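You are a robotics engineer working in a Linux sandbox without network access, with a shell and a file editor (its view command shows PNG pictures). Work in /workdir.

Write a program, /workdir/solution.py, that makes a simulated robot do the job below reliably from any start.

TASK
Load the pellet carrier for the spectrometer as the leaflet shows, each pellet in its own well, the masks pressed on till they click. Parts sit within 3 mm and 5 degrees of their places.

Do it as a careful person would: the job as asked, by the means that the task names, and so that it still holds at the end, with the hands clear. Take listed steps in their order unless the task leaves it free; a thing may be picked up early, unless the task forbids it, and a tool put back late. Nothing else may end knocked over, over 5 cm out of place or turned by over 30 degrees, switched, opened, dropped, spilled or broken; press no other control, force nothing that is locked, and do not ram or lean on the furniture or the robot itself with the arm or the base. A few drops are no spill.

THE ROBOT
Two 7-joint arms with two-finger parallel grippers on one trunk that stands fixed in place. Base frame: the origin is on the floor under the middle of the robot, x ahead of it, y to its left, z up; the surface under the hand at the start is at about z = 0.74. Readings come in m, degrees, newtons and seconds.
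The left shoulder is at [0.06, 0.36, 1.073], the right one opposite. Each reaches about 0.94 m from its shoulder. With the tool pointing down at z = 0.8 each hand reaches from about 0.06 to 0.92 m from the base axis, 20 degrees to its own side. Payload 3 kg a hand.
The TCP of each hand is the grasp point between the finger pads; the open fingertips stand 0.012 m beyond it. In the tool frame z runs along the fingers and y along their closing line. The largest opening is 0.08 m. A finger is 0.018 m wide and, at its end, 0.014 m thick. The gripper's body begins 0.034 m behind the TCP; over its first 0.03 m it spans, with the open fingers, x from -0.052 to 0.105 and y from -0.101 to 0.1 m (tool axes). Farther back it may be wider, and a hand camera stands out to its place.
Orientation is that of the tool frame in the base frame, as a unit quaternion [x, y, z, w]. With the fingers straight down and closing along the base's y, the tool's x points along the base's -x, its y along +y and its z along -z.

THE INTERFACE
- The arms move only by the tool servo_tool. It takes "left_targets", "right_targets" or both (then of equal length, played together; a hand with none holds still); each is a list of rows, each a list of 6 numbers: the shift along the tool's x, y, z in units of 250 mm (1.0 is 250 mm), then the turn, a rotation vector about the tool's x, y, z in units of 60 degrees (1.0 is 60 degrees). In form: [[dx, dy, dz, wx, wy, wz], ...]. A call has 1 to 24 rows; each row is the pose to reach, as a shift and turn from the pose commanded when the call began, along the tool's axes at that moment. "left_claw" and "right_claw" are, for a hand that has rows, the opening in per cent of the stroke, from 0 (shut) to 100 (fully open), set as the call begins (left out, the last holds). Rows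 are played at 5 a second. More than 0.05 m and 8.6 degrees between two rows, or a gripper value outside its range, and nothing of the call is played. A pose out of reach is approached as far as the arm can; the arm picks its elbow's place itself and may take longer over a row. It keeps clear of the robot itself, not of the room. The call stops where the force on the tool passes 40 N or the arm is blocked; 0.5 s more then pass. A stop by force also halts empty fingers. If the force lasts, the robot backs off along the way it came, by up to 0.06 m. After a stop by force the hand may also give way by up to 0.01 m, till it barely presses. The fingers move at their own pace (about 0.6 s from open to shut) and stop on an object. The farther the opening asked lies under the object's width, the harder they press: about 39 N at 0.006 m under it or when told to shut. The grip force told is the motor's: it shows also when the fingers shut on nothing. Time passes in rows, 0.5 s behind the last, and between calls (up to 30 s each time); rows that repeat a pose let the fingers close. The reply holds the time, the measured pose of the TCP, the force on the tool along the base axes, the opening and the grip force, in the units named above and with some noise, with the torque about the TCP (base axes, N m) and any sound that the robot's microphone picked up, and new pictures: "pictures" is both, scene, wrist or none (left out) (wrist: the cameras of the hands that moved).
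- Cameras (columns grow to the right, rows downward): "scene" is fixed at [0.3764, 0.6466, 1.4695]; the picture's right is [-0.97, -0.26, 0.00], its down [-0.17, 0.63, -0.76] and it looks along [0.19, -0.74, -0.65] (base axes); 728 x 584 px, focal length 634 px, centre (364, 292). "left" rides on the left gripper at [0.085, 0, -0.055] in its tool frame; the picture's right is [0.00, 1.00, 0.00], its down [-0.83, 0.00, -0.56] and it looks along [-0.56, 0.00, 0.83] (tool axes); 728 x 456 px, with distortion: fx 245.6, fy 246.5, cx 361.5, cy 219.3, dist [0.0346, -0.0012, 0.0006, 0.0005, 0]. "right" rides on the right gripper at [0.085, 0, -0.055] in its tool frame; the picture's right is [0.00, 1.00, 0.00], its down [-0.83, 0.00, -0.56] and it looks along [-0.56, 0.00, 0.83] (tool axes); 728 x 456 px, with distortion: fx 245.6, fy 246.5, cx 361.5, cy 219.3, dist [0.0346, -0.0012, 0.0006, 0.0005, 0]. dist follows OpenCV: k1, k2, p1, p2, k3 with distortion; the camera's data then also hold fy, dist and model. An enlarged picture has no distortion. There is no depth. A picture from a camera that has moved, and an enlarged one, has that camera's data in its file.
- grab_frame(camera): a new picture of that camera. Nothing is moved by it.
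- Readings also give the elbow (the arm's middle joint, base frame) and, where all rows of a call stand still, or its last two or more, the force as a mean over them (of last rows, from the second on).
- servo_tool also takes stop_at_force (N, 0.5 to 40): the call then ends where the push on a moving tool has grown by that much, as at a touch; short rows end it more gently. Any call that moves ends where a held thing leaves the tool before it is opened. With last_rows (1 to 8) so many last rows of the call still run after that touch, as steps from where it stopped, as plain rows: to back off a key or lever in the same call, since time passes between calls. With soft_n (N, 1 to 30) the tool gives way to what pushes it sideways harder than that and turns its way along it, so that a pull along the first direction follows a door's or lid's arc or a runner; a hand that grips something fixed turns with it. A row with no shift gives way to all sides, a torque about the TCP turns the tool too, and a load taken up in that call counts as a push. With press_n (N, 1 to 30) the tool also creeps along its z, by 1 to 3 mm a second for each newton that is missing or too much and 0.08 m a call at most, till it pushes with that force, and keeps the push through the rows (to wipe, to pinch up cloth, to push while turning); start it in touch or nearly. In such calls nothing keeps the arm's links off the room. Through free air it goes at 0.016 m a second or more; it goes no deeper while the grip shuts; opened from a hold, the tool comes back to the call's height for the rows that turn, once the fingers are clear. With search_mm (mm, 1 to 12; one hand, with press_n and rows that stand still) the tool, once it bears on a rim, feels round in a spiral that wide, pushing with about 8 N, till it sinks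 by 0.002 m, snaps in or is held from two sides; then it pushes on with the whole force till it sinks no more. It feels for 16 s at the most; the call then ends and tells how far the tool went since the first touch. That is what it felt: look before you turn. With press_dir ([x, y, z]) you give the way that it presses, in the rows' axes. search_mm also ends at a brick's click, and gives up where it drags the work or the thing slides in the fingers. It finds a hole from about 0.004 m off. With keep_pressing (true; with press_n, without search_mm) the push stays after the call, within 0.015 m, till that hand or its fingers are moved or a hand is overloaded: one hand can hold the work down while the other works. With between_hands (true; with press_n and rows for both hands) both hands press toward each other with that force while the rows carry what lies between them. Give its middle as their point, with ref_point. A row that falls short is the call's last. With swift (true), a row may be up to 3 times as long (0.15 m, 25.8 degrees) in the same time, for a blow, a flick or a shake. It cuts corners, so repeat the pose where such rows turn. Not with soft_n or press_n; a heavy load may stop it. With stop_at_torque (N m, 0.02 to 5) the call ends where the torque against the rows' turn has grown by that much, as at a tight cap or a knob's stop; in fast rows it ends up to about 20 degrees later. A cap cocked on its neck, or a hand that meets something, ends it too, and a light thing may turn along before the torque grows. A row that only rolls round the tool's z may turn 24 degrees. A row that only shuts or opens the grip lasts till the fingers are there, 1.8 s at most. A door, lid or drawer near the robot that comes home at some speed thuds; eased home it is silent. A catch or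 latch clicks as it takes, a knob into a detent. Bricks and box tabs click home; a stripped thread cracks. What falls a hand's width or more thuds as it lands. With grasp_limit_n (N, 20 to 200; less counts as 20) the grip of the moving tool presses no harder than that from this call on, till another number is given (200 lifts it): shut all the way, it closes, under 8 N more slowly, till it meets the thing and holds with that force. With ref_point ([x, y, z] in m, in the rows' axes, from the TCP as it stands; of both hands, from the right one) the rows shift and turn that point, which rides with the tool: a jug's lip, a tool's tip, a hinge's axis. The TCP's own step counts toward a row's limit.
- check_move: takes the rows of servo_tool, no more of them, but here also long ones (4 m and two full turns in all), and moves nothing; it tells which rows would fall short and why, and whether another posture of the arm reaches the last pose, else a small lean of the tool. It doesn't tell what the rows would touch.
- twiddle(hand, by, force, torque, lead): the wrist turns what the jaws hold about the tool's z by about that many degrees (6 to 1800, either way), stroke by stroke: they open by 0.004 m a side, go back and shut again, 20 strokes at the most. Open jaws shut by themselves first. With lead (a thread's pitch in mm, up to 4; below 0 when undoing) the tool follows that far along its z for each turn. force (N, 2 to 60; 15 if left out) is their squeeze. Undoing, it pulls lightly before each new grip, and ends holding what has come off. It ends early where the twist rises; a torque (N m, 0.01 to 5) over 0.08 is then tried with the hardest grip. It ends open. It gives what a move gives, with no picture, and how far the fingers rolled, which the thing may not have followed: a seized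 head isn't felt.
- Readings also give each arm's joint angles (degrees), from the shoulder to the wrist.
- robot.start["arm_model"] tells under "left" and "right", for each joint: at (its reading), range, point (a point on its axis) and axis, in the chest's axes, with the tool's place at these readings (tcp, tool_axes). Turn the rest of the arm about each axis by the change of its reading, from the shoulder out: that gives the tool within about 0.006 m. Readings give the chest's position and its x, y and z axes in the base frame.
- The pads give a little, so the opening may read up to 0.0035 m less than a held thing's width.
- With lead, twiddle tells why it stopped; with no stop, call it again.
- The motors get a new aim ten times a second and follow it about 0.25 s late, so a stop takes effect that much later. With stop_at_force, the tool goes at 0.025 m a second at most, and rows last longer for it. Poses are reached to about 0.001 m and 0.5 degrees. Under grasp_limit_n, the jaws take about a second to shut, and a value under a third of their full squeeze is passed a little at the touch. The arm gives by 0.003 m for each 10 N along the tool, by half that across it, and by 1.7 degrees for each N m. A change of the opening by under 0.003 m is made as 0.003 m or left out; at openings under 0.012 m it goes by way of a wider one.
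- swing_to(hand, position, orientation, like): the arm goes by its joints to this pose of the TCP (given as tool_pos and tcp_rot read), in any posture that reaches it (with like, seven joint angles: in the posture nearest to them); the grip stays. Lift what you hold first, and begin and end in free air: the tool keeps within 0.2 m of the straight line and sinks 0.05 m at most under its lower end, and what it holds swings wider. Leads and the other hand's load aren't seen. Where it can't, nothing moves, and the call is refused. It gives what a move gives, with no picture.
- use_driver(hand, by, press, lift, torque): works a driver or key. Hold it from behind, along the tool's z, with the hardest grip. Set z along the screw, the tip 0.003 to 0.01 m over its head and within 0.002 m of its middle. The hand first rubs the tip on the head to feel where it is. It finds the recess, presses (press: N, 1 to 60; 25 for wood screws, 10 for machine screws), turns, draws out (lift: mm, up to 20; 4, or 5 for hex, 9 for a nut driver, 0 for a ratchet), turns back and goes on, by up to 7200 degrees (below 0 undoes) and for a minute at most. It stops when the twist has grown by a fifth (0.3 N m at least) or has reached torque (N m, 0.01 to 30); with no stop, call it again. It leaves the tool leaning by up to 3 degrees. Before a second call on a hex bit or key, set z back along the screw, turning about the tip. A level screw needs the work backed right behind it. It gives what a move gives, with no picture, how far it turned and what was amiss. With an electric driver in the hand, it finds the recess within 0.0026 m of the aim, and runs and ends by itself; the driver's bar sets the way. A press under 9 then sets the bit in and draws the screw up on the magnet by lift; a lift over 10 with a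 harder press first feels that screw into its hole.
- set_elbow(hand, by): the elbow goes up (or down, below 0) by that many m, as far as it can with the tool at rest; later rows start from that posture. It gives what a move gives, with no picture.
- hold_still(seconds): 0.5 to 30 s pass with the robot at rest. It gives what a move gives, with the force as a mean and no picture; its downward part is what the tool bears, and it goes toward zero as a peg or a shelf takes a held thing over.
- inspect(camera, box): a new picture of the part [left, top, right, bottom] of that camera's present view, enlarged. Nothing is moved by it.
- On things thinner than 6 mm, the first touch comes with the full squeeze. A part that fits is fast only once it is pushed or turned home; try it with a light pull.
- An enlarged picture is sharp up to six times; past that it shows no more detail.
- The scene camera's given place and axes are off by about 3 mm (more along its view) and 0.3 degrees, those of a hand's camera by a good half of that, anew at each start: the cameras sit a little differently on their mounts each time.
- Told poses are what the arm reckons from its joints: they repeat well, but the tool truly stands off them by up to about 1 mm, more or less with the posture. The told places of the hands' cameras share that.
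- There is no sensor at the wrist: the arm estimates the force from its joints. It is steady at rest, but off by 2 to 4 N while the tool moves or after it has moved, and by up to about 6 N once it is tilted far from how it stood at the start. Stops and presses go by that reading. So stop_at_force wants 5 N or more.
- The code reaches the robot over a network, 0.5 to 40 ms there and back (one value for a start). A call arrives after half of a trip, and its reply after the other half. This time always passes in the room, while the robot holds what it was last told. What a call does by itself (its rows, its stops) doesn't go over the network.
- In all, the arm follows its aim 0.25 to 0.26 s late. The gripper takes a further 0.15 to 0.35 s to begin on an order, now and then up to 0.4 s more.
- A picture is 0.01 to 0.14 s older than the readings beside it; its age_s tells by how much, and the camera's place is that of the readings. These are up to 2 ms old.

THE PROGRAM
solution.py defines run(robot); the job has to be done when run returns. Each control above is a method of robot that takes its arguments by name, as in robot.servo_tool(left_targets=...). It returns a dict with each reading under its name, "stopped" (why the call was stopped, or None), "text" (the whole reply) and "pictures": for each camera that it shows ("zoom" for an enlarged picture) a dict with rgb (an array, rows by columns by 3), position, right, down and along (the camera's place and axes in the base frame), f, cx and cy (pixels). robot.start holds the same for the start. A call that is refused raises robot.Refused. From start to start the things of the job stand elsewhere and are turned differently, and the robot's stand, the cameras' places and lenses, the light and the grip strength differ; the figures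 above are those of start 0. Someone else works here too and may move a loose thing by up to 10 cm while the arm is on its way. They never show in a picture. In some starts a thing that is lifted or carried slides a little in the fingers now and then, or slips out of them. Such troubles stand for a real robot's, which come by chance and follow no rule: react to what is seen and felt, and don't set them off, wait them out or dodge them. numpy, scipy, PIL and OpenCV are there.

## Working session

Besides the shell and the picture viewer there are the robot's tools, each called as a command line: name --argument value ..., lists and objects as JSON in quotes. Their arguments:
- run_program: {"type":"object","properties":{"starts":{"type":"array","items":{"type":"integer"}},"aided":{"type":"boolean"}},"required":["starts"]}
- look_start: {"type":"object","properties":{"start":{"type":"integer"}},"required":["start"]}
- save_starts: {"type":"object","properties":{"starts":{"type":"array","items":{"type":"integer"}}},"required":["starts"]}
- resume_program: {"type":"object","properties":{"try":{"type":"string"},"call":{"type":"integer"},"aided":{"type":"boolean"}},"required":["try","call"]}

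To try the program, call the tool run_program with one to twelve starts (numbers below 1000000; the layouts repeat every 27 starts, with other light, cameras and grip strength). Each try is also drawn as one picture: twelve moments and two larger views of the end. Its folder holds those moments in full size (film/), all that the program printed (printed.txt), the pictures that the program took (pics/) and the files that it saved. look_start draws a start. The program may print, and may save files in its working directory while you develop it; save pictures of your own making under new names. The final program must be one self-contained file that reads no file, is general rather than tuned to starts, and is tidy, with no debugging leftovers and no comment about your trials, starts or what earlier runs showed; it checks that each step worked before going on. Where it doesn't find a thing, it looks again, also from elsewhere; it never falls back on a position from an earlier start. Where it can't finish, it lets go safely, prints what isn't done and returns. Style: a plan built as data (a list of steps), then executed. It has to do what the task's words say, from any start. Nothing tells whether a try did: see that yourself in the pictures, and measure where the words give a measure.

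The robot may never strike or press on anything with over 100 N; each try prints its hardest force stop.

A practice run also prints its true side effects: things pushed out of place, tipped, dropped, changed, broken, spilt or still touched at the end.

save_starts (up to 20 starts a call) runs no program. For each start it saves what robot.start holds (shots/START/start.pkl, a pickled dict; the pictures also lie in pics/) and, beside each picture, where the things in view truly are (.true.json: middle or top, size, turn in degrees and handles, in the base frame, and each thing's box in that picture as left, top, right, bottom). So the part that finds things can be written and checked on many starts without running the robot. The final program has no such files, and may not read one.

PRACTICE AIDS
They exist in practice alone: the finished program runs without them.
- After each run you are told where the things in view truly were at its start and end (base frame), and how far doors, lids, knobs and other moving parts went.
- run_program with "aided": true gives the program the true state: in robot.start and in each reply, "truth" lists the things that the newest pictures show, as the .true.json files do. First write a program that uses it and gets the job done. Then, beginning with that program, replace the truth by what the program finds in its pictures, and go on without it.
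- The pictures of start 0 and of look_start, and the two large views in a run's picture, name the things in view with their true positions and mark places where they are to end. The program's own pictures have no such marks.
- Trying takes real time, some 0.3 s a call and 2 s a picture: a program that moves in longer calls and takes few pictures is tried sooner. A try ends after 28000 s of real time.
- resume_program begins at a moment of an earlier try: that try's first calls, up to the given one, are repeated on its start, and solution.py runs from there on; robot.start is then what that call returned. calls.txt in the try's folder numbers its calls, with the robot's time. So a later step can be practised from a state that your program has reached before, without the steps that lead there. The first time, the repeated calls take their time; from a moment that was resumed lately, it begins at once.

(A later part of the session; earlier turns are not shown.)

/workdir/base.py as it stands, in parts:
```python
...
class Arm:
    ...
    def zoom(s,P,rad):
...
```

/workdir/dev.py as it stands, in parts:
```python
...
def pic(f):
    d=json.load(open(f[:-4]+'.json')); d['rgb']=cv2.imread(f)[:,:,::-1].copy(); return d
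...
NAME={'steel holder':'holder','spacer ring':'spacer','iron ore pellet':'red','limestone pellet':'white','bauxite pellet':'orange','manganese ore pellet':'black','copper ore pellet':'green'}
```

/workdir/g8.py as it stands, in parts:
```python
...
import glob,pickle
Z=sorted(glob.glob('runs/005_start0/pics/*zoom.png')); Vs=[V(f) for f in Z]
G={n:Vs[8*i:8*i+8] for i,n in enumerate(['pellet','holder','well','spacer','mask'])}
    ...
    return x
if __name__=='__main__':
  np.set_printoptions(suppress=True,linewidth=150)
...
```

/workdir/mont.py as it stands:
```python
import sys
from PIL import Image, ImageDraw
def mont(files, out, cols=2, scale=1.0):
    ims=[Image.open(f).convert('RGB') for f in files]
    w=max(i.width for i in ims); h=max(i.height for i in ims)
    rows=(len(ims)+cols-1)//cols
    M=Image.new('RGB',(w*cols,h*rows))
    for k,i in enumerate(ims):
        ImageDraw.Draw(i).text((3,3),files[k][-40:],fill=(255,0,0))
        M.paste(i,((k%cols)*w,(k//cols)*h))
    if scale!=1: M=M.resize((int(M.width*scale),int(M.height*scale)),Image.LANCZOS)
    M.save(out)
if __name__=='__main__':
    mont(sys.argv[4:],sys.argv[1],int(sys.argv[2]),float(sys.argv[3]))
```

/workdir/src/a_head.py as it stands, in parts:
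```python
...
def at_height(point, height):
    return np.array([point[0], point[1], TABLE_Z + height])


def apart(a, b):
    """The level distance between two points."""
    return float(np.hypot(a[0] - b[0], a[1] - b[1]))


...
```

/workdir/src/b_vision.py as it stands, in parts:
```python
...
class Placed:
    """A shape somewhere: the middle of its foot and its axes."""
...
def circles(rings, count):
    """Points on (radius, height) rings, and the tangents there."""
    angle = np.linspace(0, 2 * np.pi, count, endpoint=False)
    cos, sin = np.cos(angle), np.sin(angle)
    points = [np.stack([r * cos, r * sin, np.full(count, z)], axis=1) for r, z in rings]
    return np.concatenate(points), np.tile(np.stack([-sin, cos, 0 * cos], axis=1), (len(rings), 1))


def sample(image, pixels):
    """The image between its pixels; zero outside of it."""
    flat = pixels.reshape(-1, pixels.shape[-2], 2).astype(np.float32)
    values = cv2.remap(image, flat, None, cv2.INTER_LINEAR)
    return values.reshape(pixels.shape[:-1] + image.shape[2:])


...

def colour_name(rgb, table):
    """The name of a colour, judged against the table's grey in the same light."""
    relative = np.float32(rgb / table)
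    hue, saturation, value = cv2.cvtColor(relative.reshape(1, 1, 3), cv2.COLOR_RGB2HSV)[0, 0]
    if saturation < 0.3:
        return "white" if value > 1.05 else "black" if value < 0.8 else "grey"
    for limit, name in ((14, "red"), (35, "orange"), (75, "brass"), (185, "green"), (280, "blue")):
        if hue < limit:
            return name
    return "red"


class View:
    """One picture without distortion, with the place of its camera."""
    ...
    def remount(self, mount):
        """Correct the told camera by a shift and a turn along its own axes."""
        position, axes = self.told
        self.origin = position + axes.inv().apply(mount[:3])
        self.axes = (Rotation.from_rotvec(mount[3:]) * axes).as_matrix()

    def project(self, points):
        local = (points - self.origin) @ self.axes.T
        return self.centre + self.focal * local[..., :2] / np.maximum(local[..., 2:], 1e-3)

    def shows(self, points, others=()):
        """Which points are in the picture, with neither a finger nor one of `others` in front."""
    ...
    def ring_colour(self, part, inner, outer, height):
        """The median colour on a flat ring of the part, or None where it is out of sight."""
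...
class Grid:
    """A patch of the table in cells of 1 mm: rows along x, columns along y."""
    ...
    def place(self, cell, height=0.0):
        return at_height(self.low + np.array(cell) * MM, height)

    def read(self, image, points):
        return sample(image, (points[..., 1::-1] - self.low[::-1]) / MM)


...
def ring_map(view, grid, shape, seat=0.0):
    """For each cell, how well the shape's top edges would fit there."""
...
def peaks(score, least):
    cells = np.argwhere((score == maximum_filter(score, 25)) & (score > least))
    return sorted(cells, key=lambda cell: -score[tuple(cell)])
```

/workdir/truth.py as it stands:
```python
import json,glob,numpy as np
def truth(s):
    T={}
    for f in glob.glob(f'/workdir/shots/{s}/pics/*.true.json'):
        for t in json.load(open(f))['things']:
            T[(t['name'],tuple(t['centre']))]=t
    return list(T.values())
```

View /workdir/pics/m1.png

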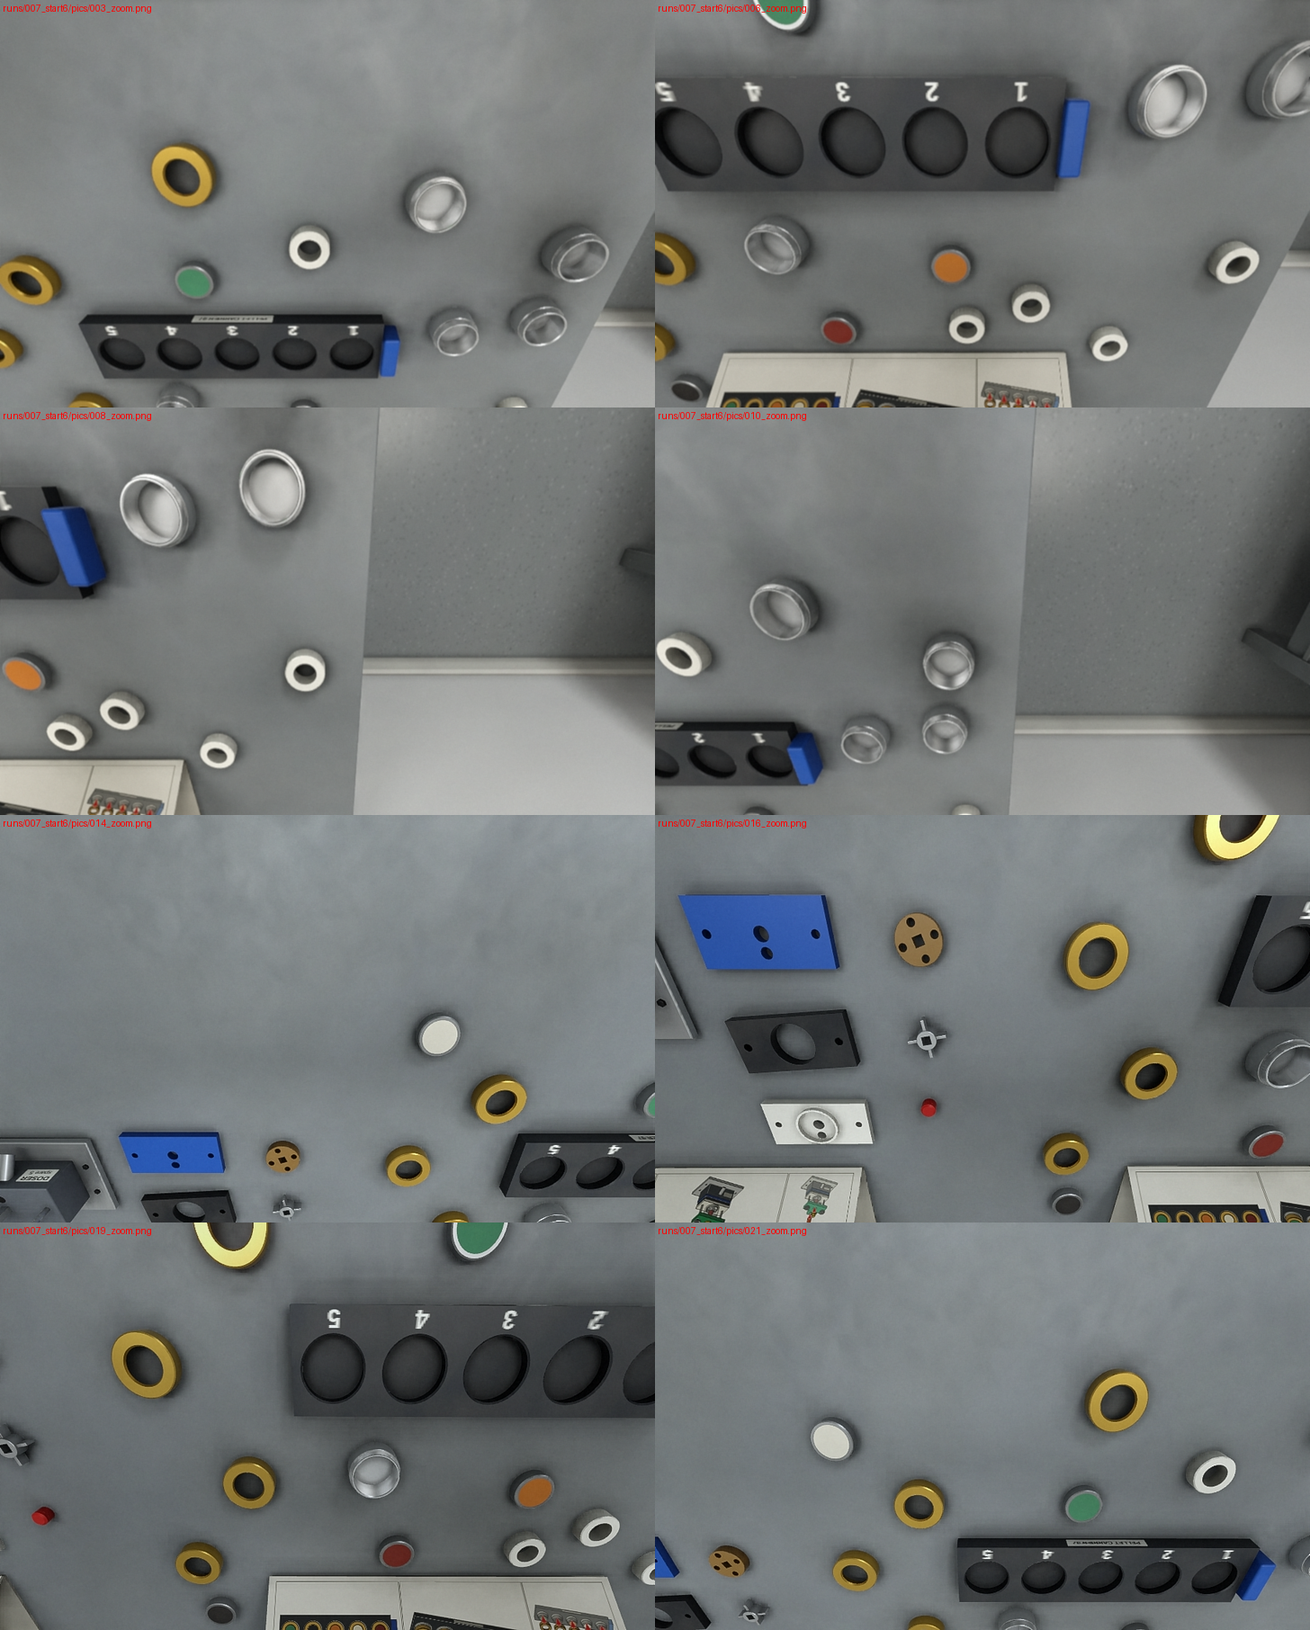

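```bash
cd /workdir && cat > t3.py <<'E'
from dev import *
import pickle
rows=[]
for s in range(12):
    T=[t for t in truth(s) if t['name'] in NAME]; t0=time.time()
    cy=np.array([t for t in truth(s) if t['name']=='pellet carrier'][0]['centre'])
    V=[View(pic(f)) for f in sorted(glob.glob(f'runs/007_start{s}/pics/*zoom.png'))]
    greys=[np.median(np.concatenate([v.rgb[::4,::4].reshape(-1,3) for v in V[i:i+4]]),axis=0) for i in (0,4)]
    print(s,greys,[int(np.median(v.rgb)) for v in V])
    for k,v in enumerate(V):
        G=Grid(v.origin[:2]+(-0.15,-0.4),v.origin[:2]+(0.42,0.4))
        for sh in PARTS+(WELL,):
            m=ring_map(v,G,sh)
            for c in peaks(m,0.35):
                p=Placed(sh,G.place(c))
                col=v.ring_colour(p,*sh.face); mid=v.ring_colour(p,0.001,0.008,sh.height); tab=v.ring_colour(p,sh.radius+0.012,sh.radius+0.025,sh.height)
                if col is None or mid is None or tab is None: continue
                near=[t for t in T if apart(t['centre'],p.foot)<0.007]
                lab=NAME[near[0]['name']] if near else 'none'
                d=min(apart(t['centre'],p.foot) for t in T)
                frac=v.shows(p.foot+circles([(sh.radius,sh.height)],40)[0]).mean()
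                rows.append(dict(s=s,k=k,sh=sh.name,lab=lab,ring=m[tuple(c)],col=col,tab=greys[k//4],loc=tab,mid=mid,foot=p.foot,frac=frac,rel=p.foot-cy,d=d))
    print(s,round(time.time()-t0,1),len(rows))
pickle.dump(rows,open('rows.pkl','wb'))
E
python t3.py
cat > t4.py <<'E'
from dev import *
import pickle,collections
rows=pickle.load(open('rows.pkl','rb'))
g=collections.defaultdict(list)
for r in rows:
    lab=r['lab']
    if lab=='none':
        if abs(r['rel'][0])<0.05 and abs(r['rel'][1])<0.19: lab='carrier'
        elif r['rel'][1]<-0.44: lab='otherkit'
        elif r['d']<0.04: lab='near'
    name=colour_name(r['col'],r['tab'])
    if r['frac']>0.95: g[(r['sh'],name,lab)].append(r)
q=lambda a:np.round(np.percentile(a,[0,50,100]),2)
for k in sorted(g):
    R=g[k]; hsv=np.array([cv2.cvtColor(np.float32(r['col']/r['tab']).reshape(1,1,3),cv2.COLOR_RGB2HSV)[0,0] for r in R])
    if (k[0],k[1]) in [('holder','white'),('holder','grey'),('spacer','white'),('mask','brass'),('well','black')] or k[0]=='pellet' or k[0]==k[2]:
        print(k,len(R),'ring',q([r['ring'] for r in R]),'val',q(hsv[:,2]),'mid',q([r['mid'].mean()/r['col'].mean() for r in R]))
E
python t4.py
```

```text
0 [array([101., 103., 104.]), array([132., 133., 132.])] [106, 106, 100, 97, 144, 125, 114, 140]
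0 6.1 518
1 [array([112., 111., 108.]), array([104., 107., 106.])] [112, 104, 114, 110, 112, 101, 96, 113]
1 5.9 1061
2 [array([105., 121., 130.]), array([110., 114., 114.])] [116, 111, 116, 129, 119, 107, 108, 111]
2 5.5 1628
3 [array([133., 134., 130.]), array([113., 109., 102.])] [133, 123, 133, 138, 113, 106, 99, 111]
3 5.7 2178
4 [array([116., 114., 113.]), array([115., 111., 107.])] [107, 123, 108, 129, 112, 106, 104, 116]
4 5.9 2631
5 [array([118., 112., 110.]), array([125., 122., 119.])] [109, 123, 113, 116, 126, 111, 116, 129]
5 6.2 3177
6 [array([120., 123., 121.]), array([115., 121., 124.])] [130, 112, 122, 118, 130, 115, 101, 125]
6 5.8 3622
7 [array([ 88.,  95., 102.]), array([106., 111., 112.])] [94, 90, 99, 94, 117, 102, 93, 116]
7 5.7 4101
8 [array([117., 119., 123.]), array([123., 119., 120.])] [122, 118, 110, 122, 119, 121, 118, 124]
8 6.1 4651
9 [array([122., 121., 117.]), array([120., 114., 103.])] [127, 118, 122, 114, 122, 121, 101, 106]
9 6.0 5198
10 [array([114., 113., 115.]), array([132., 128., 128.])] [124, 113, 106, 112, 127, 124, 132, 138]
10 5.9 5730
11 [array([143., 142., 141.]), array([139., 135., 131.])] [146, 137, 140, 142, 134, 129, 125, 150]
11 5.6 6190
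('holder', 'grey', 'black') 1 ring [0.61 0.61 0.61] val [0.91 0.91 0.91] mid [0.48 0.48 0.48]
('holder', 'grey', 'holder') 12 ring [0.57 0.64 0.67] val [0.87 1.   1.04] mid [0.79 1.08 1.57]
('holder', 'grey', 'near') 167 ring [0.35 0.61 0.77] val [0.8  0.89 1.05] mid [0.27 0.61 2.39]
('holder', 'grey', 'none') 39 ring [0.35 0.41 0.72] val [0.8  0.94 1.04] mid [0.52 0.91 1.23]
('holder', 'grey', 'otherkit') 30 ring [0.35 0.41 0.76] val [0.8  0.89 1.04] mid [0.33 0.87 1.43]
('holder', 'grey', 'red') 1 ring [0.64 0.64 0.64] val [0.95 0.95 0.95] mid [0.67 0.67 0.67]
('holder', 'grey', 'spacer') 9 ring [0.66 0.72 0.73] val [0.81 0.87 0.92] mid [0.43 0.56 0.71]
('holder', 'white', 'holder') 125 ring [0.51 0.65 0.75] val [1.05 1.22 1.66] mid [0.59 0.81 1.35]
('holder', 'white', 'near') 17 ring [0.45 0.55 0.66] val [1.06 1.09 1.29] mid [0.42 0.57 1.32]
('holder', 'white', 'none') 12 ring [0.35 0.37 0.43] val [1.06 1.19 1.43] mid [0.57 0.63 0.75]
('holder', 'white', 'otherkit') 14 ring [0.6  0.63 0.67] val [1.32 1.46 1.62] mid [0.44 0.59 0.93]
('mask', 'brass', 'near') 5 ring [0.39 0.47 0.53] val [0.63 0.79 0.86] mid [1.36 1.41 1.45]
('mask', 'brass', 'none') 164 ring [0.35 0.84 0.9 ] val [0.73 1.45 2.01] mid [0.19 0.4  1.24]
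('mask', 'brass', 'otherkit') 15 ring [0.51 0.54 0.59] val [0.76 0.83 0.89] mid [1.17 1.2  1.25]
('pellet', 'black', 'black') 32 ring [0.59 0.72 0.79] val [0.32 0.38 0.49] mid [1.   1.01 1.02]
('pellet', 'black', 'carrier') 277 ring [0.37 0.53 0.62] val [0.32 0.44 0.76] mid [0.99 1.02 1.05]
('pellet', 'black', 'near') 14 ring [0.36 0.47 0.73] val [0.34 0.77 0.79] mid [0.87 0.98 1.03]
('pellet', 'black', 'none') 181 ring [0.35 0.57 0.64] val [0.22 0.46 0.74] mid [0.79 1.01 1.13]
('pellet', 'black', 'otherkit') 49 ring [0.35 0.46 0.65] val [0.34 0.7  0.8 ] mid [0.9  1.04 1.61]
('pellet', 'black', 'spacer') 143 ring [0.62 0.7  0.76] val [0.24 0.52 0.8 ] mid [0.43 0.87 1.01]
('pellet', 'brass', 'none') 63 ring [0.35 0.41 0.6 ] val [0.34 0.97 1.42] mid [0.62 1.06 1.52]
('pellet', 'brass', 'otherkit') 4 ring [0.56 0.61 0.62] val [1.15 1.16 1.17] mid [0.57 0.61 0.67]
('pellet', 'green', 'green') 30 ring [0.59 0.72 0.83] val [0.88 1.05 1.2 ] mid [0.99 1.   1.01]
('pellet', 'green', 'near') 3 ring [0.54 0.61 0.63] val [1.11 1.12 1.23] mid [1. 1. 1.]
('pellet', 'green', 'none') 19 ring [0.37 0.44 0.49] val [0.66 0.76 0.9 ] mid [0.87 0.99 1.14]
('pellet', 'green', 'otherkit') 1 ring [0.36 0.36 0.36] val [0.98 0.98 0.98] mid [0.28 0.28 0.28]
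('pellet', 'grey', 'near') 25 ring [0.36 0.39 0.51] val [0.81 0.9  1.03] mid [0.94 0.99 1.02]
('pellet', 'grey', 'otherkit') 4 ring [0.37 0.5  0.64] val [0.81 0.89 0.97] mid [1.04 1.12 1.57]
('pellet', 'grey', 'spacer') 18 ring [0.67 0.69 0.74] val [0.8  0.86 1.04] mid [0.67 0.83 0.95]
('pellet', 'orange', 'near') 1 ring [0.72 0.72 0.72] val [1.64 1.64 1.64] mid [1. 1. 1.]
('pellet', 'orange', 'none') 76 ring [0.35 0.43 0.62] val [0.23 0.82 1.33] mid [0.48 0.99 1.23]
('pellet', 'orange', 'orange') 38 ring [0.66 0.76 0.82] val [1.29 1.55 1.82] mid [1.   1.   1.01]
('pellet', 'orange', 'otherkit') 25 ring [0.52 0.58 0.62] val [1.02 1.18 1.34] mid [0.32 0.49 0.73]
('pellet', 'red', 'near') 1 ring [0.73 0.73 0.73] val [0.83 0.83 0.83] mid [1. 1. 1.]
('pellet', 'red', 'none') 14 ring [0.36 0.44 0.52] val [0.6  0.72 0.88] mid [0.86 0.94 1.09]
('pellet', 'red', 'otherkit') 3 ring [0.35 0.36 0.36] val [0.77 0.8  0.86] mid [0.77 0.86 0.94]
('pellet', 'red', 'red') 31 ring [0.66 0.75 0.84] val [0.79 1.   1.18] mid [0.99 1.   1.01]
('pellet', 'white', 'holder') 42 ring [0.36 0.52 0.64] val [1.07 1.32 2.08] mid [1.   1.02 1.05]
('pellet', 'white', 'near') 43 ring [0.35 0.49 0.78] val [1.07 1.34 2.1 ] mid [0.91 1.01 1.07]
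('pellet', 'white', 'otherkit') 16 ring [0.36 0.59 0.64] val [1.42 1.54 1.68] mid [0.39 0.57 1.01]
('pellet', 'white', 'white') 32 ring [0.65 0.79 0.85] val [1.57 1.8  2.06] mid [0.99 1.   1.  ]
('spacer', 'white', 'green') 6 ring [0.54 0.61 0.64] val [1.05 1.09 1.19] mid [0.89 0.94 0.98]
('spacer', 'white', 'holder') 28 ring [0.39 0.51 0.64] val [1.06 1.23 1.64] mid [0.98 1.19 1.44]
('spacer', 'white', 'near') 43 ring [0.36 0.58 0.89] val [1.07 1.57 2.04] mid [0.27 1.11 1.88]
('spacer', 'white', 'otherkit') 14 ring [0.5  0.58 0.62] val [1.3  1.46 1.56] mid [0.41 0.68 1.21]
('spacer', 'white', 'spacer') 157 ring [0.78 0.88 0.93] val [1.57 1.9  2.22] mid [0.12 0.25 0.48]
('spacer', 'white', 'white') 20 ring [0.6  0.64 0.7 ] val [1.43 1.7  1.86] mid [1.   1.04 1.21]
('well', 'black', 'carrier') 238 ring [0.35 0.77 0.84] val [0.25 0.55 0.75] mid [0.6  0.78 1.5 ]
('well', 'black', 'green') 2 ring [0.53 0.55 0.58] val [0.73 0.76 0.79] mid [0.87 0.89 0.92]
('well', 'black', 'holder') 48 ring [0.46 0.63 0.74] val [0.65 0.75 0.8 ] mid [0.84 1.54 2.05]
('well', 'black', 'near') 30 ring [0.36 0.51 0.63] val [0.68 0.76 0.8 ] mid [0.3  0.63 2.16]
('well', 'black', 'none') 80 ring [0.35 0.76 0.83] val [0.31 0.72 0.8 ] mid [0.29 0.57 1.16]
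('well', 'black', 'otherkit') 41 ring [0.35 0.39 0.46] val [0.36 0.44 0.8 ] mid [0.51 1.48 1.92]
```

```bash
cd /workdir && ls runs/004_start0/pics/*zoom.png runs/006_start0/pics/*zoom.png | tr '\n' ' '; python mont.py pics/m1.png 4 0.5 runs/006_start0/pics/*zoom.png; cat runs/006_start0/calls.txt | head -30 | cut -c1-200
```

```text
runs/004_start0/pics/010_zoom.png runs/004_start0/pics/011_zoom.png runs/004_start0/pics/019_zoom.png runs/004_start0/pics/028_zoom.png runs/004_start0/pics/029_zoom.png runs/004_start0/pics/037_zoom.png runs/004_start0/pics/050_zoom.png runs/004_start0/pics/051_zoom.png runs/004_start0/pics/059_zoom.png runs/004_start0/pics/063_zoom.png runs/004_start0/pics/067_zoom.png runs/004_start0/pics/085_zoom.png runs/004_start0/pics/086_zoom.png runs/004_start0/pics/095_zoom.png runs/004_start0/pics/098_zoom.png runs/004_start0/pics/099_zoom.png runs/006_start0/pics/010_zoom.png runs/006_start0/pics/011_zoom.png runs/006_start0/pics/019_zoom.png runs/006_start0/pics/028_zoom.png runs/006_start0/pics/029_zoom.png runs/006_start0/pics/037_zoom.png runs/006_start0/pics/050_zoom.png runs/006_start0/pics/051_zoom.png runs/006_start0/pics/059_zoom.png runs/006_start0/pics/069_zoom.png runs/006_start0/pics/070_zoom.png runs/006_start0/pics/086_zoom.png runs/006_start0/pics/089_zoom.png 1 1.4 s servo_tool
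2 3.5 s servo_tool
3 5.2 s servo_tool
4 6.1 s servo_tool
5 7.7 s servo_tool
6 8.8 s servo_tool
7 10.7 s servo_tool
8 10.8 s inspect
9 10.8 s inspect
10 11.5 s servo_tool
11 13.0 s servo_tool
12 13.9 s servo_tool
13 15.4 s servo_tool
14 17.0 s servo_tool
15 17.9 s servo_tool
16 17.9 s inspect
17 20.0 s servo_tool
18 21.7 s servo_tool
19 22.6 s servo_tool
20 24.2 s servo_tool
21 25.4 s servo_tool
22 27.9 s servo_tool
23 27.9 s inspect
24 27.9 s inspect
25 28.6 s servo_tool
26 29.9 s servo_tool
27 30.8 s servo_tool
28 32.4 s servo_tool
29 33.9 s servo_tool
30 34.7 s servo_tool
```

View /workdir/pics/m1.png

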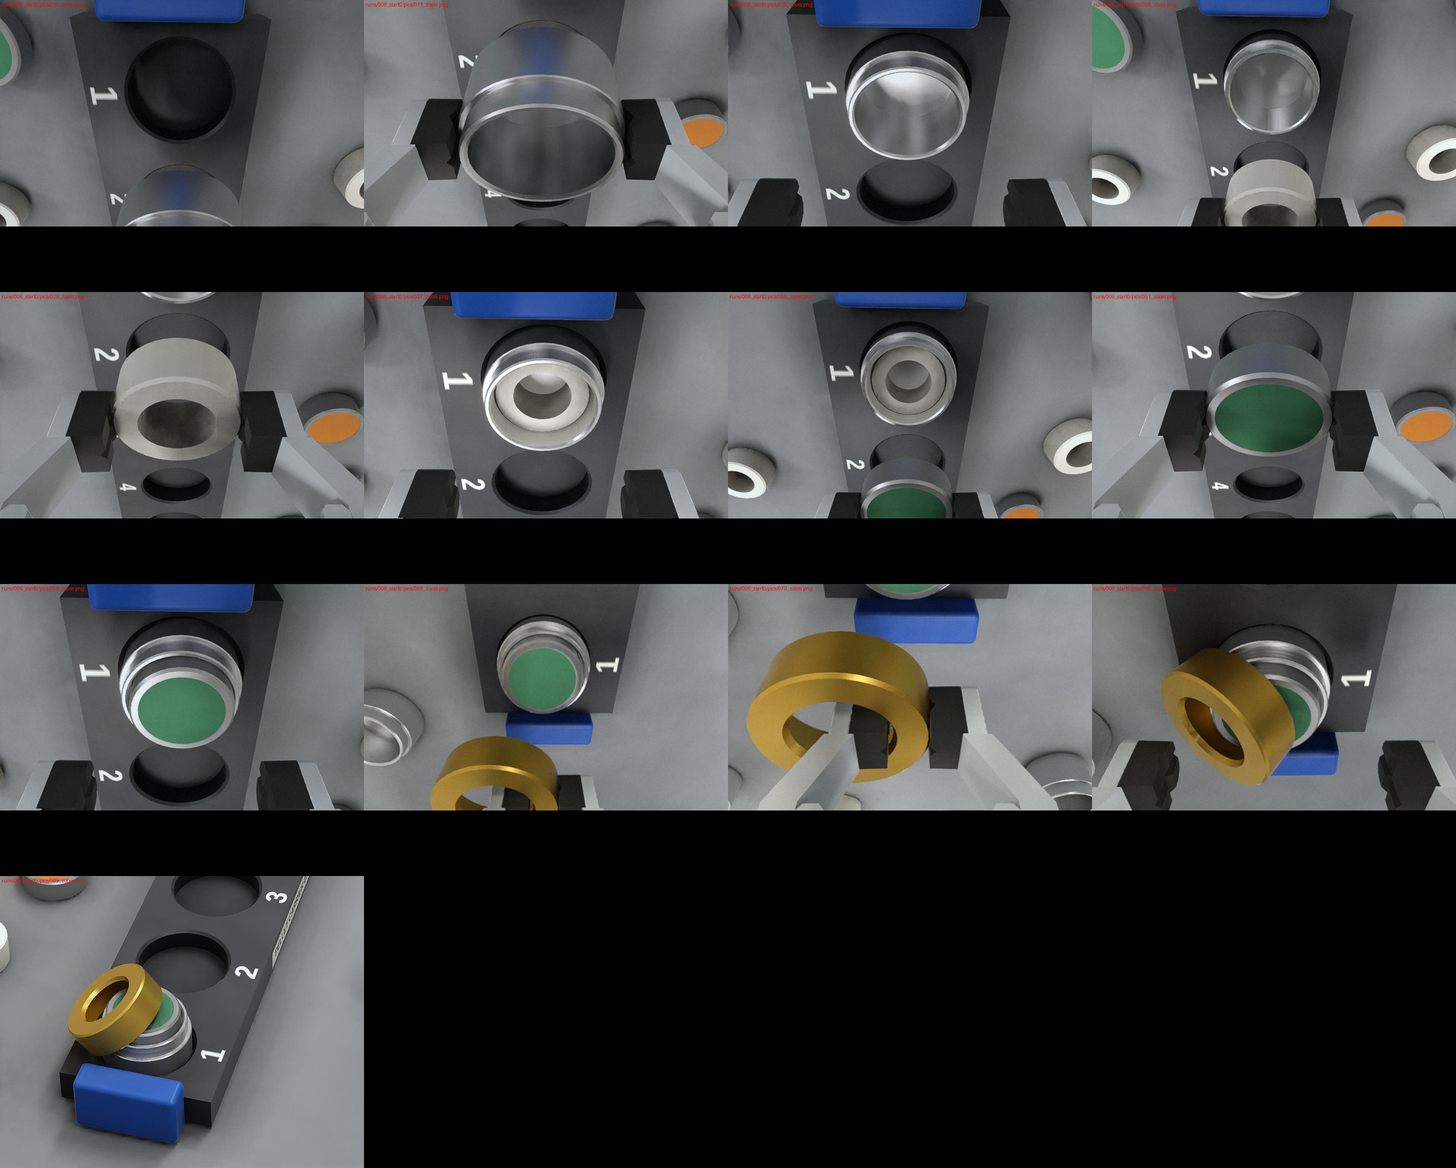

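```bash
cd /workdir && cat > t5.py <<'E'
from dev import *
import dev
from scipy.ndimage import maximum_filter
F=sorted(glob.glob('runs/005_start0/pics/*zoom.png')); print(len(F))
SH=[PELLET,HOLDER,WELL,SPACER,MASK]
def centre_guess(vs,sh):
    # intersection of optical axes
    A=np.zeros((3,3));b=np.zeros(3)
    G=Grid(np.mean([v.origin for v in vs],0)[:2]-0.06,np.mean([v.origin for v in vs],0)[:2]+0.06)
    m=sum(maximum_filter(ring_map(v,G,sh),3) for v in vs)
    return G.place(np.unravel_index(m.argmax(),m.shape))
def calib(views,fits):
    seen=[v.axes@(p.foot+UP*p.shape.height-v.origin) for v,p in zip(views,fits)]
    top=np.mean([p.foot for p in fits],0)+UP*fits[0].shape.height; top[2]=TABLE_Z+fits[0].shape.height
    def res(x):
        out=[x[:3]/0.002,x[3:6]/np.radians(0.2),[x[8]/0.0007]]
        for v,c in zip(views,seen):
            v.remount(x[:6]); d=v.axes@(top+x[6:]-v.origin)
            out+= [(d[:2]/d[2]*c[2]-c[:2])/0.0002,[(norm(d)-norm(c))/0.0006]]
        return np.concatenate(out)
    r=least_squares(res,np.zeros(9),x_scale=1e-3,loss='soft_l1'); e=res(r.x)[7:].reshape(-1,3)*[.2,.2,.6]
    return r.x,e
def make(thin,power):
    def edge_field(rgb, blur):
        smooth = cv2.GaussianBlur(np.sqrt(rgb.astype(np.float32) + 8), (0, 0), blur)
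        gradient = cv2.Scharr(smooth, -1, 1, 0) / 32 + 1j * cv2.Scharr(smooth, -1, 0, 1) / 32
        doubled = (gradient ** 2).sum(axis=2)
        size = np.sqrt(np.abs(doubled)) + 1e-6
        faint = 3 * np.median(size[rgb.any(axis=2)]) + 0.05 / blur
        if thin:
            k=int(2*round(thin*blur)+1)
            loc=cv2.dilate(size,cv2.getStructuringElement(cv2.MORPH_ELLIPSE,(k,k)))
            doubled*= (size/loc)**power/(size*(size+faint))
        else: doubled *= 1 / (size * (size + faint))
        return np.dstack([doubled.real, doubled.imag]).astype(np.float32)
    return edge_field
if __name__=='__main__':
  guesses=[centre_guess([View(pic(f)) for f in F[8*i:8*i+8]],sh) for i,sh in enumerate(SH)]
  for thin,power in ((0,0),(2,1),(3,1),(2,2)):
    dev.edge_field=make(thin,power); print('----',thin,power)
    for i,sh in enumerate(SH):
        V=[View(pic(f)) for f in F[8*i:8*i+8]]; t0=time.time()
        fits=[v.fit(Placed(sh,guesses[i]),(5*MM,5*MM,3*MM)) for v in V]
        x,e=calib(V,fits)
        flat=[v.fit(Placed(sh,at_height(guesses[i],x[8])),(4*MM,4*MM,0)) for v in V]
        fl=np.array([p.foot for p in flat]); 
        print(sh.name,'sup',np.round([p.support for p in fits],2),'mount',np.round(x[:3]*1e3,1),np.round(np.degrees(x[3:6]),2),'dz %.1f'%(x[8]*1e3),'rms',np.round(np.sqrt((e**2).mean(0)),2),'flat sd',np.round(fl.std(0)[:2]*1e3,2),round(time.time()-t0,1))
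E
python t5.py
```

```text
40
---- 0 0
pellet sup [0.68 0.65 0.73 0.69 0.81 0.76 0.74 0.67] mount [ 1.5  0.9 -1.6] [ 0.09 -0.03  0.03] dz -0.2 rms [0.07 0.15 0.46] flat sd [0.11 0.12] 1.6
holder sup [0.72 0.64 0.77 0.73 0.73 0.7  0.69 0.65] mount [ 1.6  0.9 -1.1] [ 0.04 -0.02  0.11] dz -0.2 rms [0.13 0.08 0.17] flat sd [0.07 0.13] 2.0
well sup [0.64 0.67 0.65 0.66 0.72 0.68 0.58 0.55] mount [ 1.5  1.1 -1.1] [ 0.02 -0.03  0.06] dz -0.2 rms [0.06 0.04 0.19] flat sd [0.06 0.04] 1.4
spacer sup [0.82 0.81 0.8  0.81 0.84 0.83 0.83 0.83] mount [ 0.5 -0.3  0.3] [-0.04 -0.02 -0.14] dz 0.0 rms [0.11 0.16 0.12] flat sd [0.12 0.17] 1.5
mask sup [0.73 0.79 0.81 0.83 0.77 0.81 0.78 0.79] mount [ 0.7 -0.1 -0.7] [ 0.02 -0.01  0.11] dz -0.1 rms [0.07 0.06 0.2 ] flat sd [0.05 0.08] 1.7
---- 2 1
pellet sup [0.59 0.58 0.65 0.6  0.71 0.65 0.65 0.6 ] mount [ 1.5  1.  -1.3] [ 0.06 -0.03  0.02] dz -0.2 rms [0.07 0.1  0.17] flat sd [0.08 0.09] 1.5
holder sup [0.61 0.53 0.64 0.62 0.61 0.59 0.58 0.55] mount [ 1.5  1.  -1. ] [ 0.01 -0.02  0.1 ] dz -0.2 rms [0.12 0.09 0.17] flat sd [0.08 0.13] 1.9
well sup [0.57 0.6  0.58 0.59 0.66 0.62 0.52 0.49] mount [ 1.5  1.1 -1.1] [ 0.03 -0.03  0.05] dz -0.2 rms [0.05 0.04 0.2 ] flat sd [0.05 0.04] 1.4
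spacer sup [0.73 0.71 0.71 0.7  0.76 0.73 0.74 0.73] mount [ 0.5 -0.2  0.1] [-0.05 -0.02 -0.13] dz 0.0 rms [0.12 0.15 0.1 ] flat sd [0.11 0.17] 1.5
mask sup [0.59 0.66 0.65 0.7  0.64 0.7  0.64 0.67] mount [ 0.7 -0.1 -0.4] [-0.   -0.01  0.1 ] dz -0.0 rms [0.06 0.06 0.18] flat sd [0.05 0.07] 1.8
---- 3 1
pellet sup [0.57 0.56 0.63 0.59 0.69 0.62 0.63 0.58] mount [ 1.5  1.  -1.3] [ 0.05 -0.03  0.03] dz -0.2 rms [0.07 0.1  0.17] flat sd [0.09 0.09] 1.6
holder sup [0.59 0.5  0.63 0.6  0.59 0.56 0.56 0.52] mount [ 1.5  1.  -1. ] [ 0.01 -0.02  0.1 ] dz -0.2 rms [0.13 0.09 0.16] flat sd [0.08 0.13] 1.9
well sup [0.56 0.59 0.57 0.58 0.65 0.61 0.51 0.48] mount [ 1.5  1.1 -1.1] [ 0.03 -0.03  0.05] dz -0.2 rms [0.05 0.04 0.21] flat sd [0.05 0.04] 1.5
spacer sup [0.72 0.69 0.7  0.67 0.75 0.71 0.73 0.71] mount [ 0.5 -0.2  0.1] [-0.05 -0.02 -0.13] dz 0.0 rms [0.11 0.15 0.11] flat sd [0.11 0.17] 1.7
mask sup [0.58 0.64 0.64 0.68 0.63 0.69 0.63 0.65] mount [ 0.7 -0.1 -0.4] [-0.   -0.01  0.1 ] dz -0.0 rms [0.06 0.06 0.17] flat sd [0.05 0.08] 1.8
---- 2 2
pellet sup [0.54 0.53 0.59 0.55 0.65 0.59 0.59 0.55] mount [ 1.5  1.  -1.3] [ 0.05 -0.03  0.03] dz -0.2 rms [0.07 0.09 0.17] flat sd [0.08 0.08] 1.5
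holder sup [0.53 0.45 0.57 0.55 0.54 0.51 0.51 0.48] mount [ 1.5  1.  -0.9] [ 0.01 -0.02  0.1 ] dz -0.2 rms [0.12 0.1  0.17] flat sd [0.09 0.13] 1.9
well sup [0.52 0.55 0.52 0.54 0.61 0.57 0.47 0.45] mount [ 1.5  1.1 -1.1] [ 0.03 -0.03  0.05] dz -0.2 rms [0.05 0.04 0.22] flat sd [0.05 0.04] 1.4
spacer sup [0.67 0.65 0.65 0.63 0.7  0.66 0.68 0.67] mount [ 0.5 -0.2  0.1] [-0.05 -0.02 -0.13] dz 0.0 rms [0.12 0.15 0.11] flat sd [0.11 0.17] 1.5
mask sup [0.52 0.58 0.58 0.63 0.57 0.64 0.57 0.6 ] mount [ 0.7 -0.1 -0.4] [-0.   -0.01  0.1 ] dz -0.0 rms [0.06 0.06 0.17] flat sd [0.05 0.08] 1.8
```

```bash
cd /workdir && python - <<'E'
import re
s=open('src/b_vision.py').read()
old=s[s.index('def edge_field'):s.index('def colour_name')]
new='''def edge_field(rgb, blur):
    """Edge strength (0 to 1, thinned) times the cosine and sine of twice its direction."""
    smooth = cv2.GaussianBlur(np.sqrt(rgb.astype(np.float32) + 8), (0, 0), blur)
    gradient = cv2.Scharr(smooth, -1, 1, 0) / 32 + 1j * cv2.Scharr(smooth, -1, 0, 1) / 32
    doubled = (gradient ** 2).sum(axis=2)
    size = np.sqrt(np.abs(doubled)) + 1e-6
    faint = 3 * np.median(size[rgb.any(axis=2)]) + 0.05 / blur
    around = cv2.getStructuringElement(cv2.MORPH_ELLIPSE, (2 * round(2 * blur) + 1,) * 2)
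    doubled /= cv2.dilate(size, around) * (size + faint)
    return np.dstack([doubled.real, doubled.imag]).astype(np.float32)


'''
open('src/b_vision.py','w').write(s.replace(old,new))
s=open('t3.py').read()
s=s.replace("""    print(s,greys,[int(np.median(v.rgb)) for v in V])\n""","").replace("    print(s,round(time.time()-t0,1),len(rows))\n","")
s=s.replace("frac=v.shows","""pts=p.foot+circles([(sh.radius+0.005,0),(sh.radius+0.009,0)],30)[0]; pts=pts[v.shows(pts,[p])]
                rel=sample(v.rgb,v.project(pts))/tab if len(pts) else np.zeros((1,3))
                bare=((rel.min(1)>0.55)&(rel.max(1)<1.2)&(rel.max(1)<1.2*rel.min(1))).mean()
                frac=v.shows""").replace("d=d)","d=d,bare=bare)").replace("peaks(m,0.35)","peaks(m,0.3)")
open('t3.py','w').write(s)
s=open('t4.py').read()
s=s.replace("name=colour_name(r['col'],r['tab'])","name=colour_name(r['col'],r['loc'])").replace("r['col']/r['tab']","r['col']/r['loc']").replace("'mid',q(","'bare',q([r['bare'] for r in R]),'loc',q([r['loc'].mean()/r['tab'].mean() for r in R]),'mid',q(").replace("if r['frac']>0.95","if r['frac']>0.95 and (r['bare']>0.6 or r['sh']==lab or r['sh']=='pellet' and lab==name)")
open('t4.py','w').write(s)
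E
python t3.py; python t4.py
```

```text
('holder', 'grey', 'green') 1 ring [0.43 0.43 0.43] val [0.88 0.88 0.88] bare [1. 1. 1.] loc [0.92 0.92 0.92] mid [0.99 0.99 0.99]
('holder', 'grey', 'holder') 1 ring [0.43 0.43 0.43] val [1. 1. 1.] bare [1. 1. 1.] loc [1.03 1.03 1.03] mid [1.57 1.57 1.57]
('holder', 'grey', 'near') 144 ring [0.3  0.41 0.52] val [0.8  0.87 1.05] bare [0.64 1.   1.  ] loc [0.72 0.98 1.2 ] mid [0.31 0.61 2.41]
('holder', 'grey', 'none') 5 ring [0.31 0.4  0.49] val [0.8  0.81 0.92] bare [0.82 1.   1.  ] loc [1.05 1.07 1.1 ] mid [0.78 1.08 1.11]
('holder', 'grey', 'otherkit') 1 ring [0.31 0.31 0.31] val [0.88 0.88 0.88] bare [0.86 0.86 0.86] loc [1.1 1.1 1.1] mid [1.01 1.01 1.01]
('holder', 'grey', 'red') 1 ring [0.42 0.42 0.42] val [0.83 0.83 0.83] bare [1. 1. 1.] loc [1.1 1.1 1.1] mid [0.68 0.68 0.68]
('holder', 'grey', 'spacer') 10 ring [0.42 0.48 0.49] val [0.8  0.88 0.93] bare [0.98 1.   1.  ] loc [0.91 1.01 1.1 ] mid [0.43 0.53 0.57]
('holder', 'white', 'holder') 136 ring [0.36 0.45 0.52] val [1.07 1.37 1.82] bare [0.85 1.   1.  ] loc [0.69 0.93 1.13] mid [0.59 0.79 1.54]
('holder', 'white', 'near') 34 ring [0.31 0.38 0.53] val [1.06 1.12 1.27] bare [0.67 1.   1.  ] loc [0.83 0.96 1.1 ] mid [0.26 0.59 1.78]
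('mask', 'brass', 'near') 1 ring [0.33 0.33 0.33] val [0.84 0.84 0.84] bare [1. 1. 1.] loc [1.02 1.02 1.02] mid [1.4 1.4 1.4]
('mask', 'brass', 'none') 160 ring [0.33 0.68 0.75] val [0.76 1.49 1.85] bare [0.8  0.93 1.  ] loc [0.77 1.   1.22] mid [0.17 0.39 1.21]
('mask', 'brass', 'otherkit') 14 ring [0.33 0.36 0.4 ] val [0.75 0.79 0.88] bare [0.95 1.   1.  ] loc [0.96 1.06 1.13] mid [1.1  1.19 1.25]
('pellet', 'black', 'black') 32 ring [0.44 0.5  0.58] val [0.39 0.42 0.47] bare [0.73 1.   1.  ] loc [0.8  0.9  1.12] mid [0.99 1.01 1.02]
('pellet', 'black', 'carrier') 108 ring [0.3  0.38 0.45] val [0.65 0.75 0.8 ] bare [0.6  0.73 0.82] loc [0.43 0.52 0.64] mid [1.   1.02 1.05]
('pellet', 'black', 'near') 4 ring [0.4  0.46 0.49] val [0.35 0.58 0.79] bare [0.78 0.97 0.98] loc [0.81 0.96 1.03] mid [0.88 0.95 1.03]
('pellet', 'black', 'none') 72 ring [0.32 0.37 0.42] val [0.3  0.47 0.65] bare [0.6  0.69 0.98] loc [0.81 0.95 1.09] mid [0.98 1.01 1.11]
('pellet', 'black', 'otherkit') 4 ring [0.31 0.32 0.32] val [0.59 0.68 0.75] bare [0.98 1.   1.  ] loc [1.01 1.09 1.11] mid [1.03 1.05 1.1 ]
('pellet', 'black', 'spacer') 141 ring [0.39 0.48 0.53] val [0.29 0.53 0.8 ] bare [0.71 0.95 1.  ] loc [0.68 0.96 1.14] mid [0.59 0.88 0.97]
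('pellet', 'brass', 'none') 7 ring [0.3  0.37 0.44] val [0.48 1.08 1.55] bare [0.67 0.81 0.98] loc [0.93 1.06 1.56] mid [0.62 0.87 1.07]
('pellet', 'brass', 'otherkit') 6 ring [0.41 0.42 0.42] val [1.08 1.1  1.11] bare [0.9  0.96 1.  ] loc [1.   1.06 1.11] mid [0.5  0.6  0.67]
('pellet', 'green', 'green') 31 ring [0.41 0.54 0.63] val [1.   1.09 1.15] bare [0.98 1.   1.  ] loc [0.78 0.97 1.14] mid [0.99 1.   1.01]
('pellet', 'green', 'near') 2 ring [0.46 0.47 0.49] val [1.11 1.12 1.14] bare [1. 1. 1.] loc [0.98 0.99 1.  ] mid [1. 1. 1.]
('pellet', 'green', 'none') 7 ring [0.31 0.32 0.35] val [0.46 0.46 0.56] bare [0.61 0.67 0.72] loc [1.25 1.64 1.8 ] mid [0.91 1.01 1.02]
('pellet', 'grey', 'carrier') 80 ring [0.31 0.39 0.45] val [0.8  0.87 1.01] bare [0.6  0.67 0.86] loc [0.47 0.62 0.75] mid [0.99 1.01 1.05]
('pellet', 'grey', 'near') 15 ring [0.3  0.31 0.39] val [0.8  0.92 1.01] bare [0.75 0.89 1.  ] loc [0.83 1.   1.08] mid [0.94 1.01 1.04]
('pellet', 'grey', 'otherkit') 11 ring [0.41 0.44 0.47] val [0.91 0.97 1.04] bare [0.71 0.87 0.98] loc [1.37 1.55 1.74] mid [0.49 0.75 0.88]
('pellet', 'grey', 'spacer') 20 ring [0.45 0.48 0.49] val [0.81 0.89 1.03] bare [0.92 0.95 1.  ] loc [0.78 0.93 1.06] mid [0.79 0.91 0.97]
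('pellet', 'orange', 'near') 1 ring [0.53 0.53 0.53] val [1.61 1.61 1.61] bare [1. 1. 1.] loc [1. 1. 1.] mid [1. 1. 1.]
('pellet', 'orange', 'none') 4 ring [0.3  0.37 0.39] val [0.45 0.8  1.2 ] bare [0.64 0.8  1.  ] loc [1.06 1.28 1.78] mid [0.48 0.68 1.01]
('pellet', 'orange', 'orange') 35 ring [0.49 0.58 0.65] val [1.5  1.67 1.81] bare [0.9 1.  1. ] loc [0.75 0.95 1.08] mid [1.   1.   1.01]
('pellet', 'orange', 'otherkit') 24 ring [0.34 0.39 0.44] val [1.05 1.12 1.19] bare [0.86 0.94 1.  ] loc [0.95 1.06 1.15] mid [0.32 0.54 1.  ]
('pellet', 'red', 'none') 9 ring [0.31 0.31 0.37] val [0.41 0.43 0.47] bare [0.65 0.67 0.8 ] loc [1.38 1.5  1.69] mid [0.88 0.95 1.29]
('pellet', 'red', 'red') 32 ring [0.48 0.53 0.62] val [0.97 1.04 1.14] bare [0.93 1.   1.  ] loc [0.72 0.94 1.18] mid [0.99 1.   1.01]
('pellet', 'white', 'holder') 35 ring [0.3  0.39 0.46] val [1.29 1.53 1.97] bare [0.65 0.77 0.87] loc [0.72 0.91 1.1 ] mid [1.   1.01 1.05]
('pellet', 'white', 'near') 33 ring [0.31 0.37 0.49] val [1.09 1.49 2.17] bare [0.71 0.85 1.  ] loc [0.78 0.93 1.08] mid [0.96 1.01 1.26]
('pellet', 'white', 'otherkit') 20 ring [0.33 0.4  0.51] val [1.2  1.56 1.77] bare [0.61 0.73 0.93] loc [0.42 0.47 0.59] mid [1.01 1.03 1.06]
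('pellet', 'white', 'white') 33 ring [0.41 0.56 0.67] val [1.75 1.89 2.07] bare [0.93 1.   1.  ] loc [0.81 0.95 1.11] mid [1. 1. 1.]
('spacer', 'white', 'green') 5 ring [0.42 0.42 0.46] val [1.05 1.07 1.08] bare [1. 1. 1.] loc [0.91 0.98 1.12] mid [0.92 0.93 0.96]
('spacer', 'white', 'holder') 36 ring [0.3  0.37 0.48] val [1.07 1.32 1.66] bare [0.67 0.78 0.88] loc [0.72 0.91 1.1 ] mid [1.02 1.2  1.87]
('spacer', 'white', 'near') 47 ring [0.3  0.38 0.72] val [1.08 1.55 2.09] bare [0.65 0.89 1.  ] loc [0.76 0.96 1.11] mid [0.27 1.14 1.89]
('spacer', 'white', 'otherkit') 6 ring [0.41 0.46 0.48] val [1.09 1.14 1.18] bare [0.65 0.82 0.84] loc [0.45 0.49 0.6 ] mid [1.4  1.45 1.55]
('spacer', 'white', 'spacer') 157 ring [0.6  0.7  0.74] val [1.64 1.99 2.29] bare [0.7  0.98 1.  ] loc [0.69 0.95 1.14] mid [0.12 0.25 0.49]
('spacer', 'white', 'white') 18 ring [0.38 0.44 0.49] val [1.53 1.75 2.02] bare [0.93 0.98 1.  ] loc [0.82 0.94 1.08] mid [1.   1.06 1.17]
('well', 'black', 'carrier') 23 ring [0.53 0.61 0.65] val [0.71 0.74 0.8 ] bare [0.65 0.79 0.98] loc [0.72 0.77 0.97] mid [0.72 0.88 0.93]
('well', 'black', 'holder') 20 ring [0.43 0.47 0.51] val [0.72 0.78 0.8 ] bare [1. 1. 1.] loc [0.85 0.98 1.06] mid [1.26 1.77 2.06]
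('well', 'black', 'near') 2 ring [0.32 0.33 0.34] val [0.79 0.79 0.8 ] bare [1. 1. 1.] loc [0.86 0.91 0.97] mid [1.07 1.17 1.27]
('well', 'black', 'none') 63 ring [0.31 0.55 0.62] val [0.2  0.76 0.8 ] bare [0.65 1.   1.  ] loc [0.8  1.05 1.81] mid [0.37 0.56 1.16]
('well', 'black', 'otherkit') 6 ring [0.3  0.31 0.33] val [0.45 0.5  0.79] bare [0.64 0.73 0.98] loc [0.86 0.92 1.  ] mid [0.51 1.68 1.87]
```

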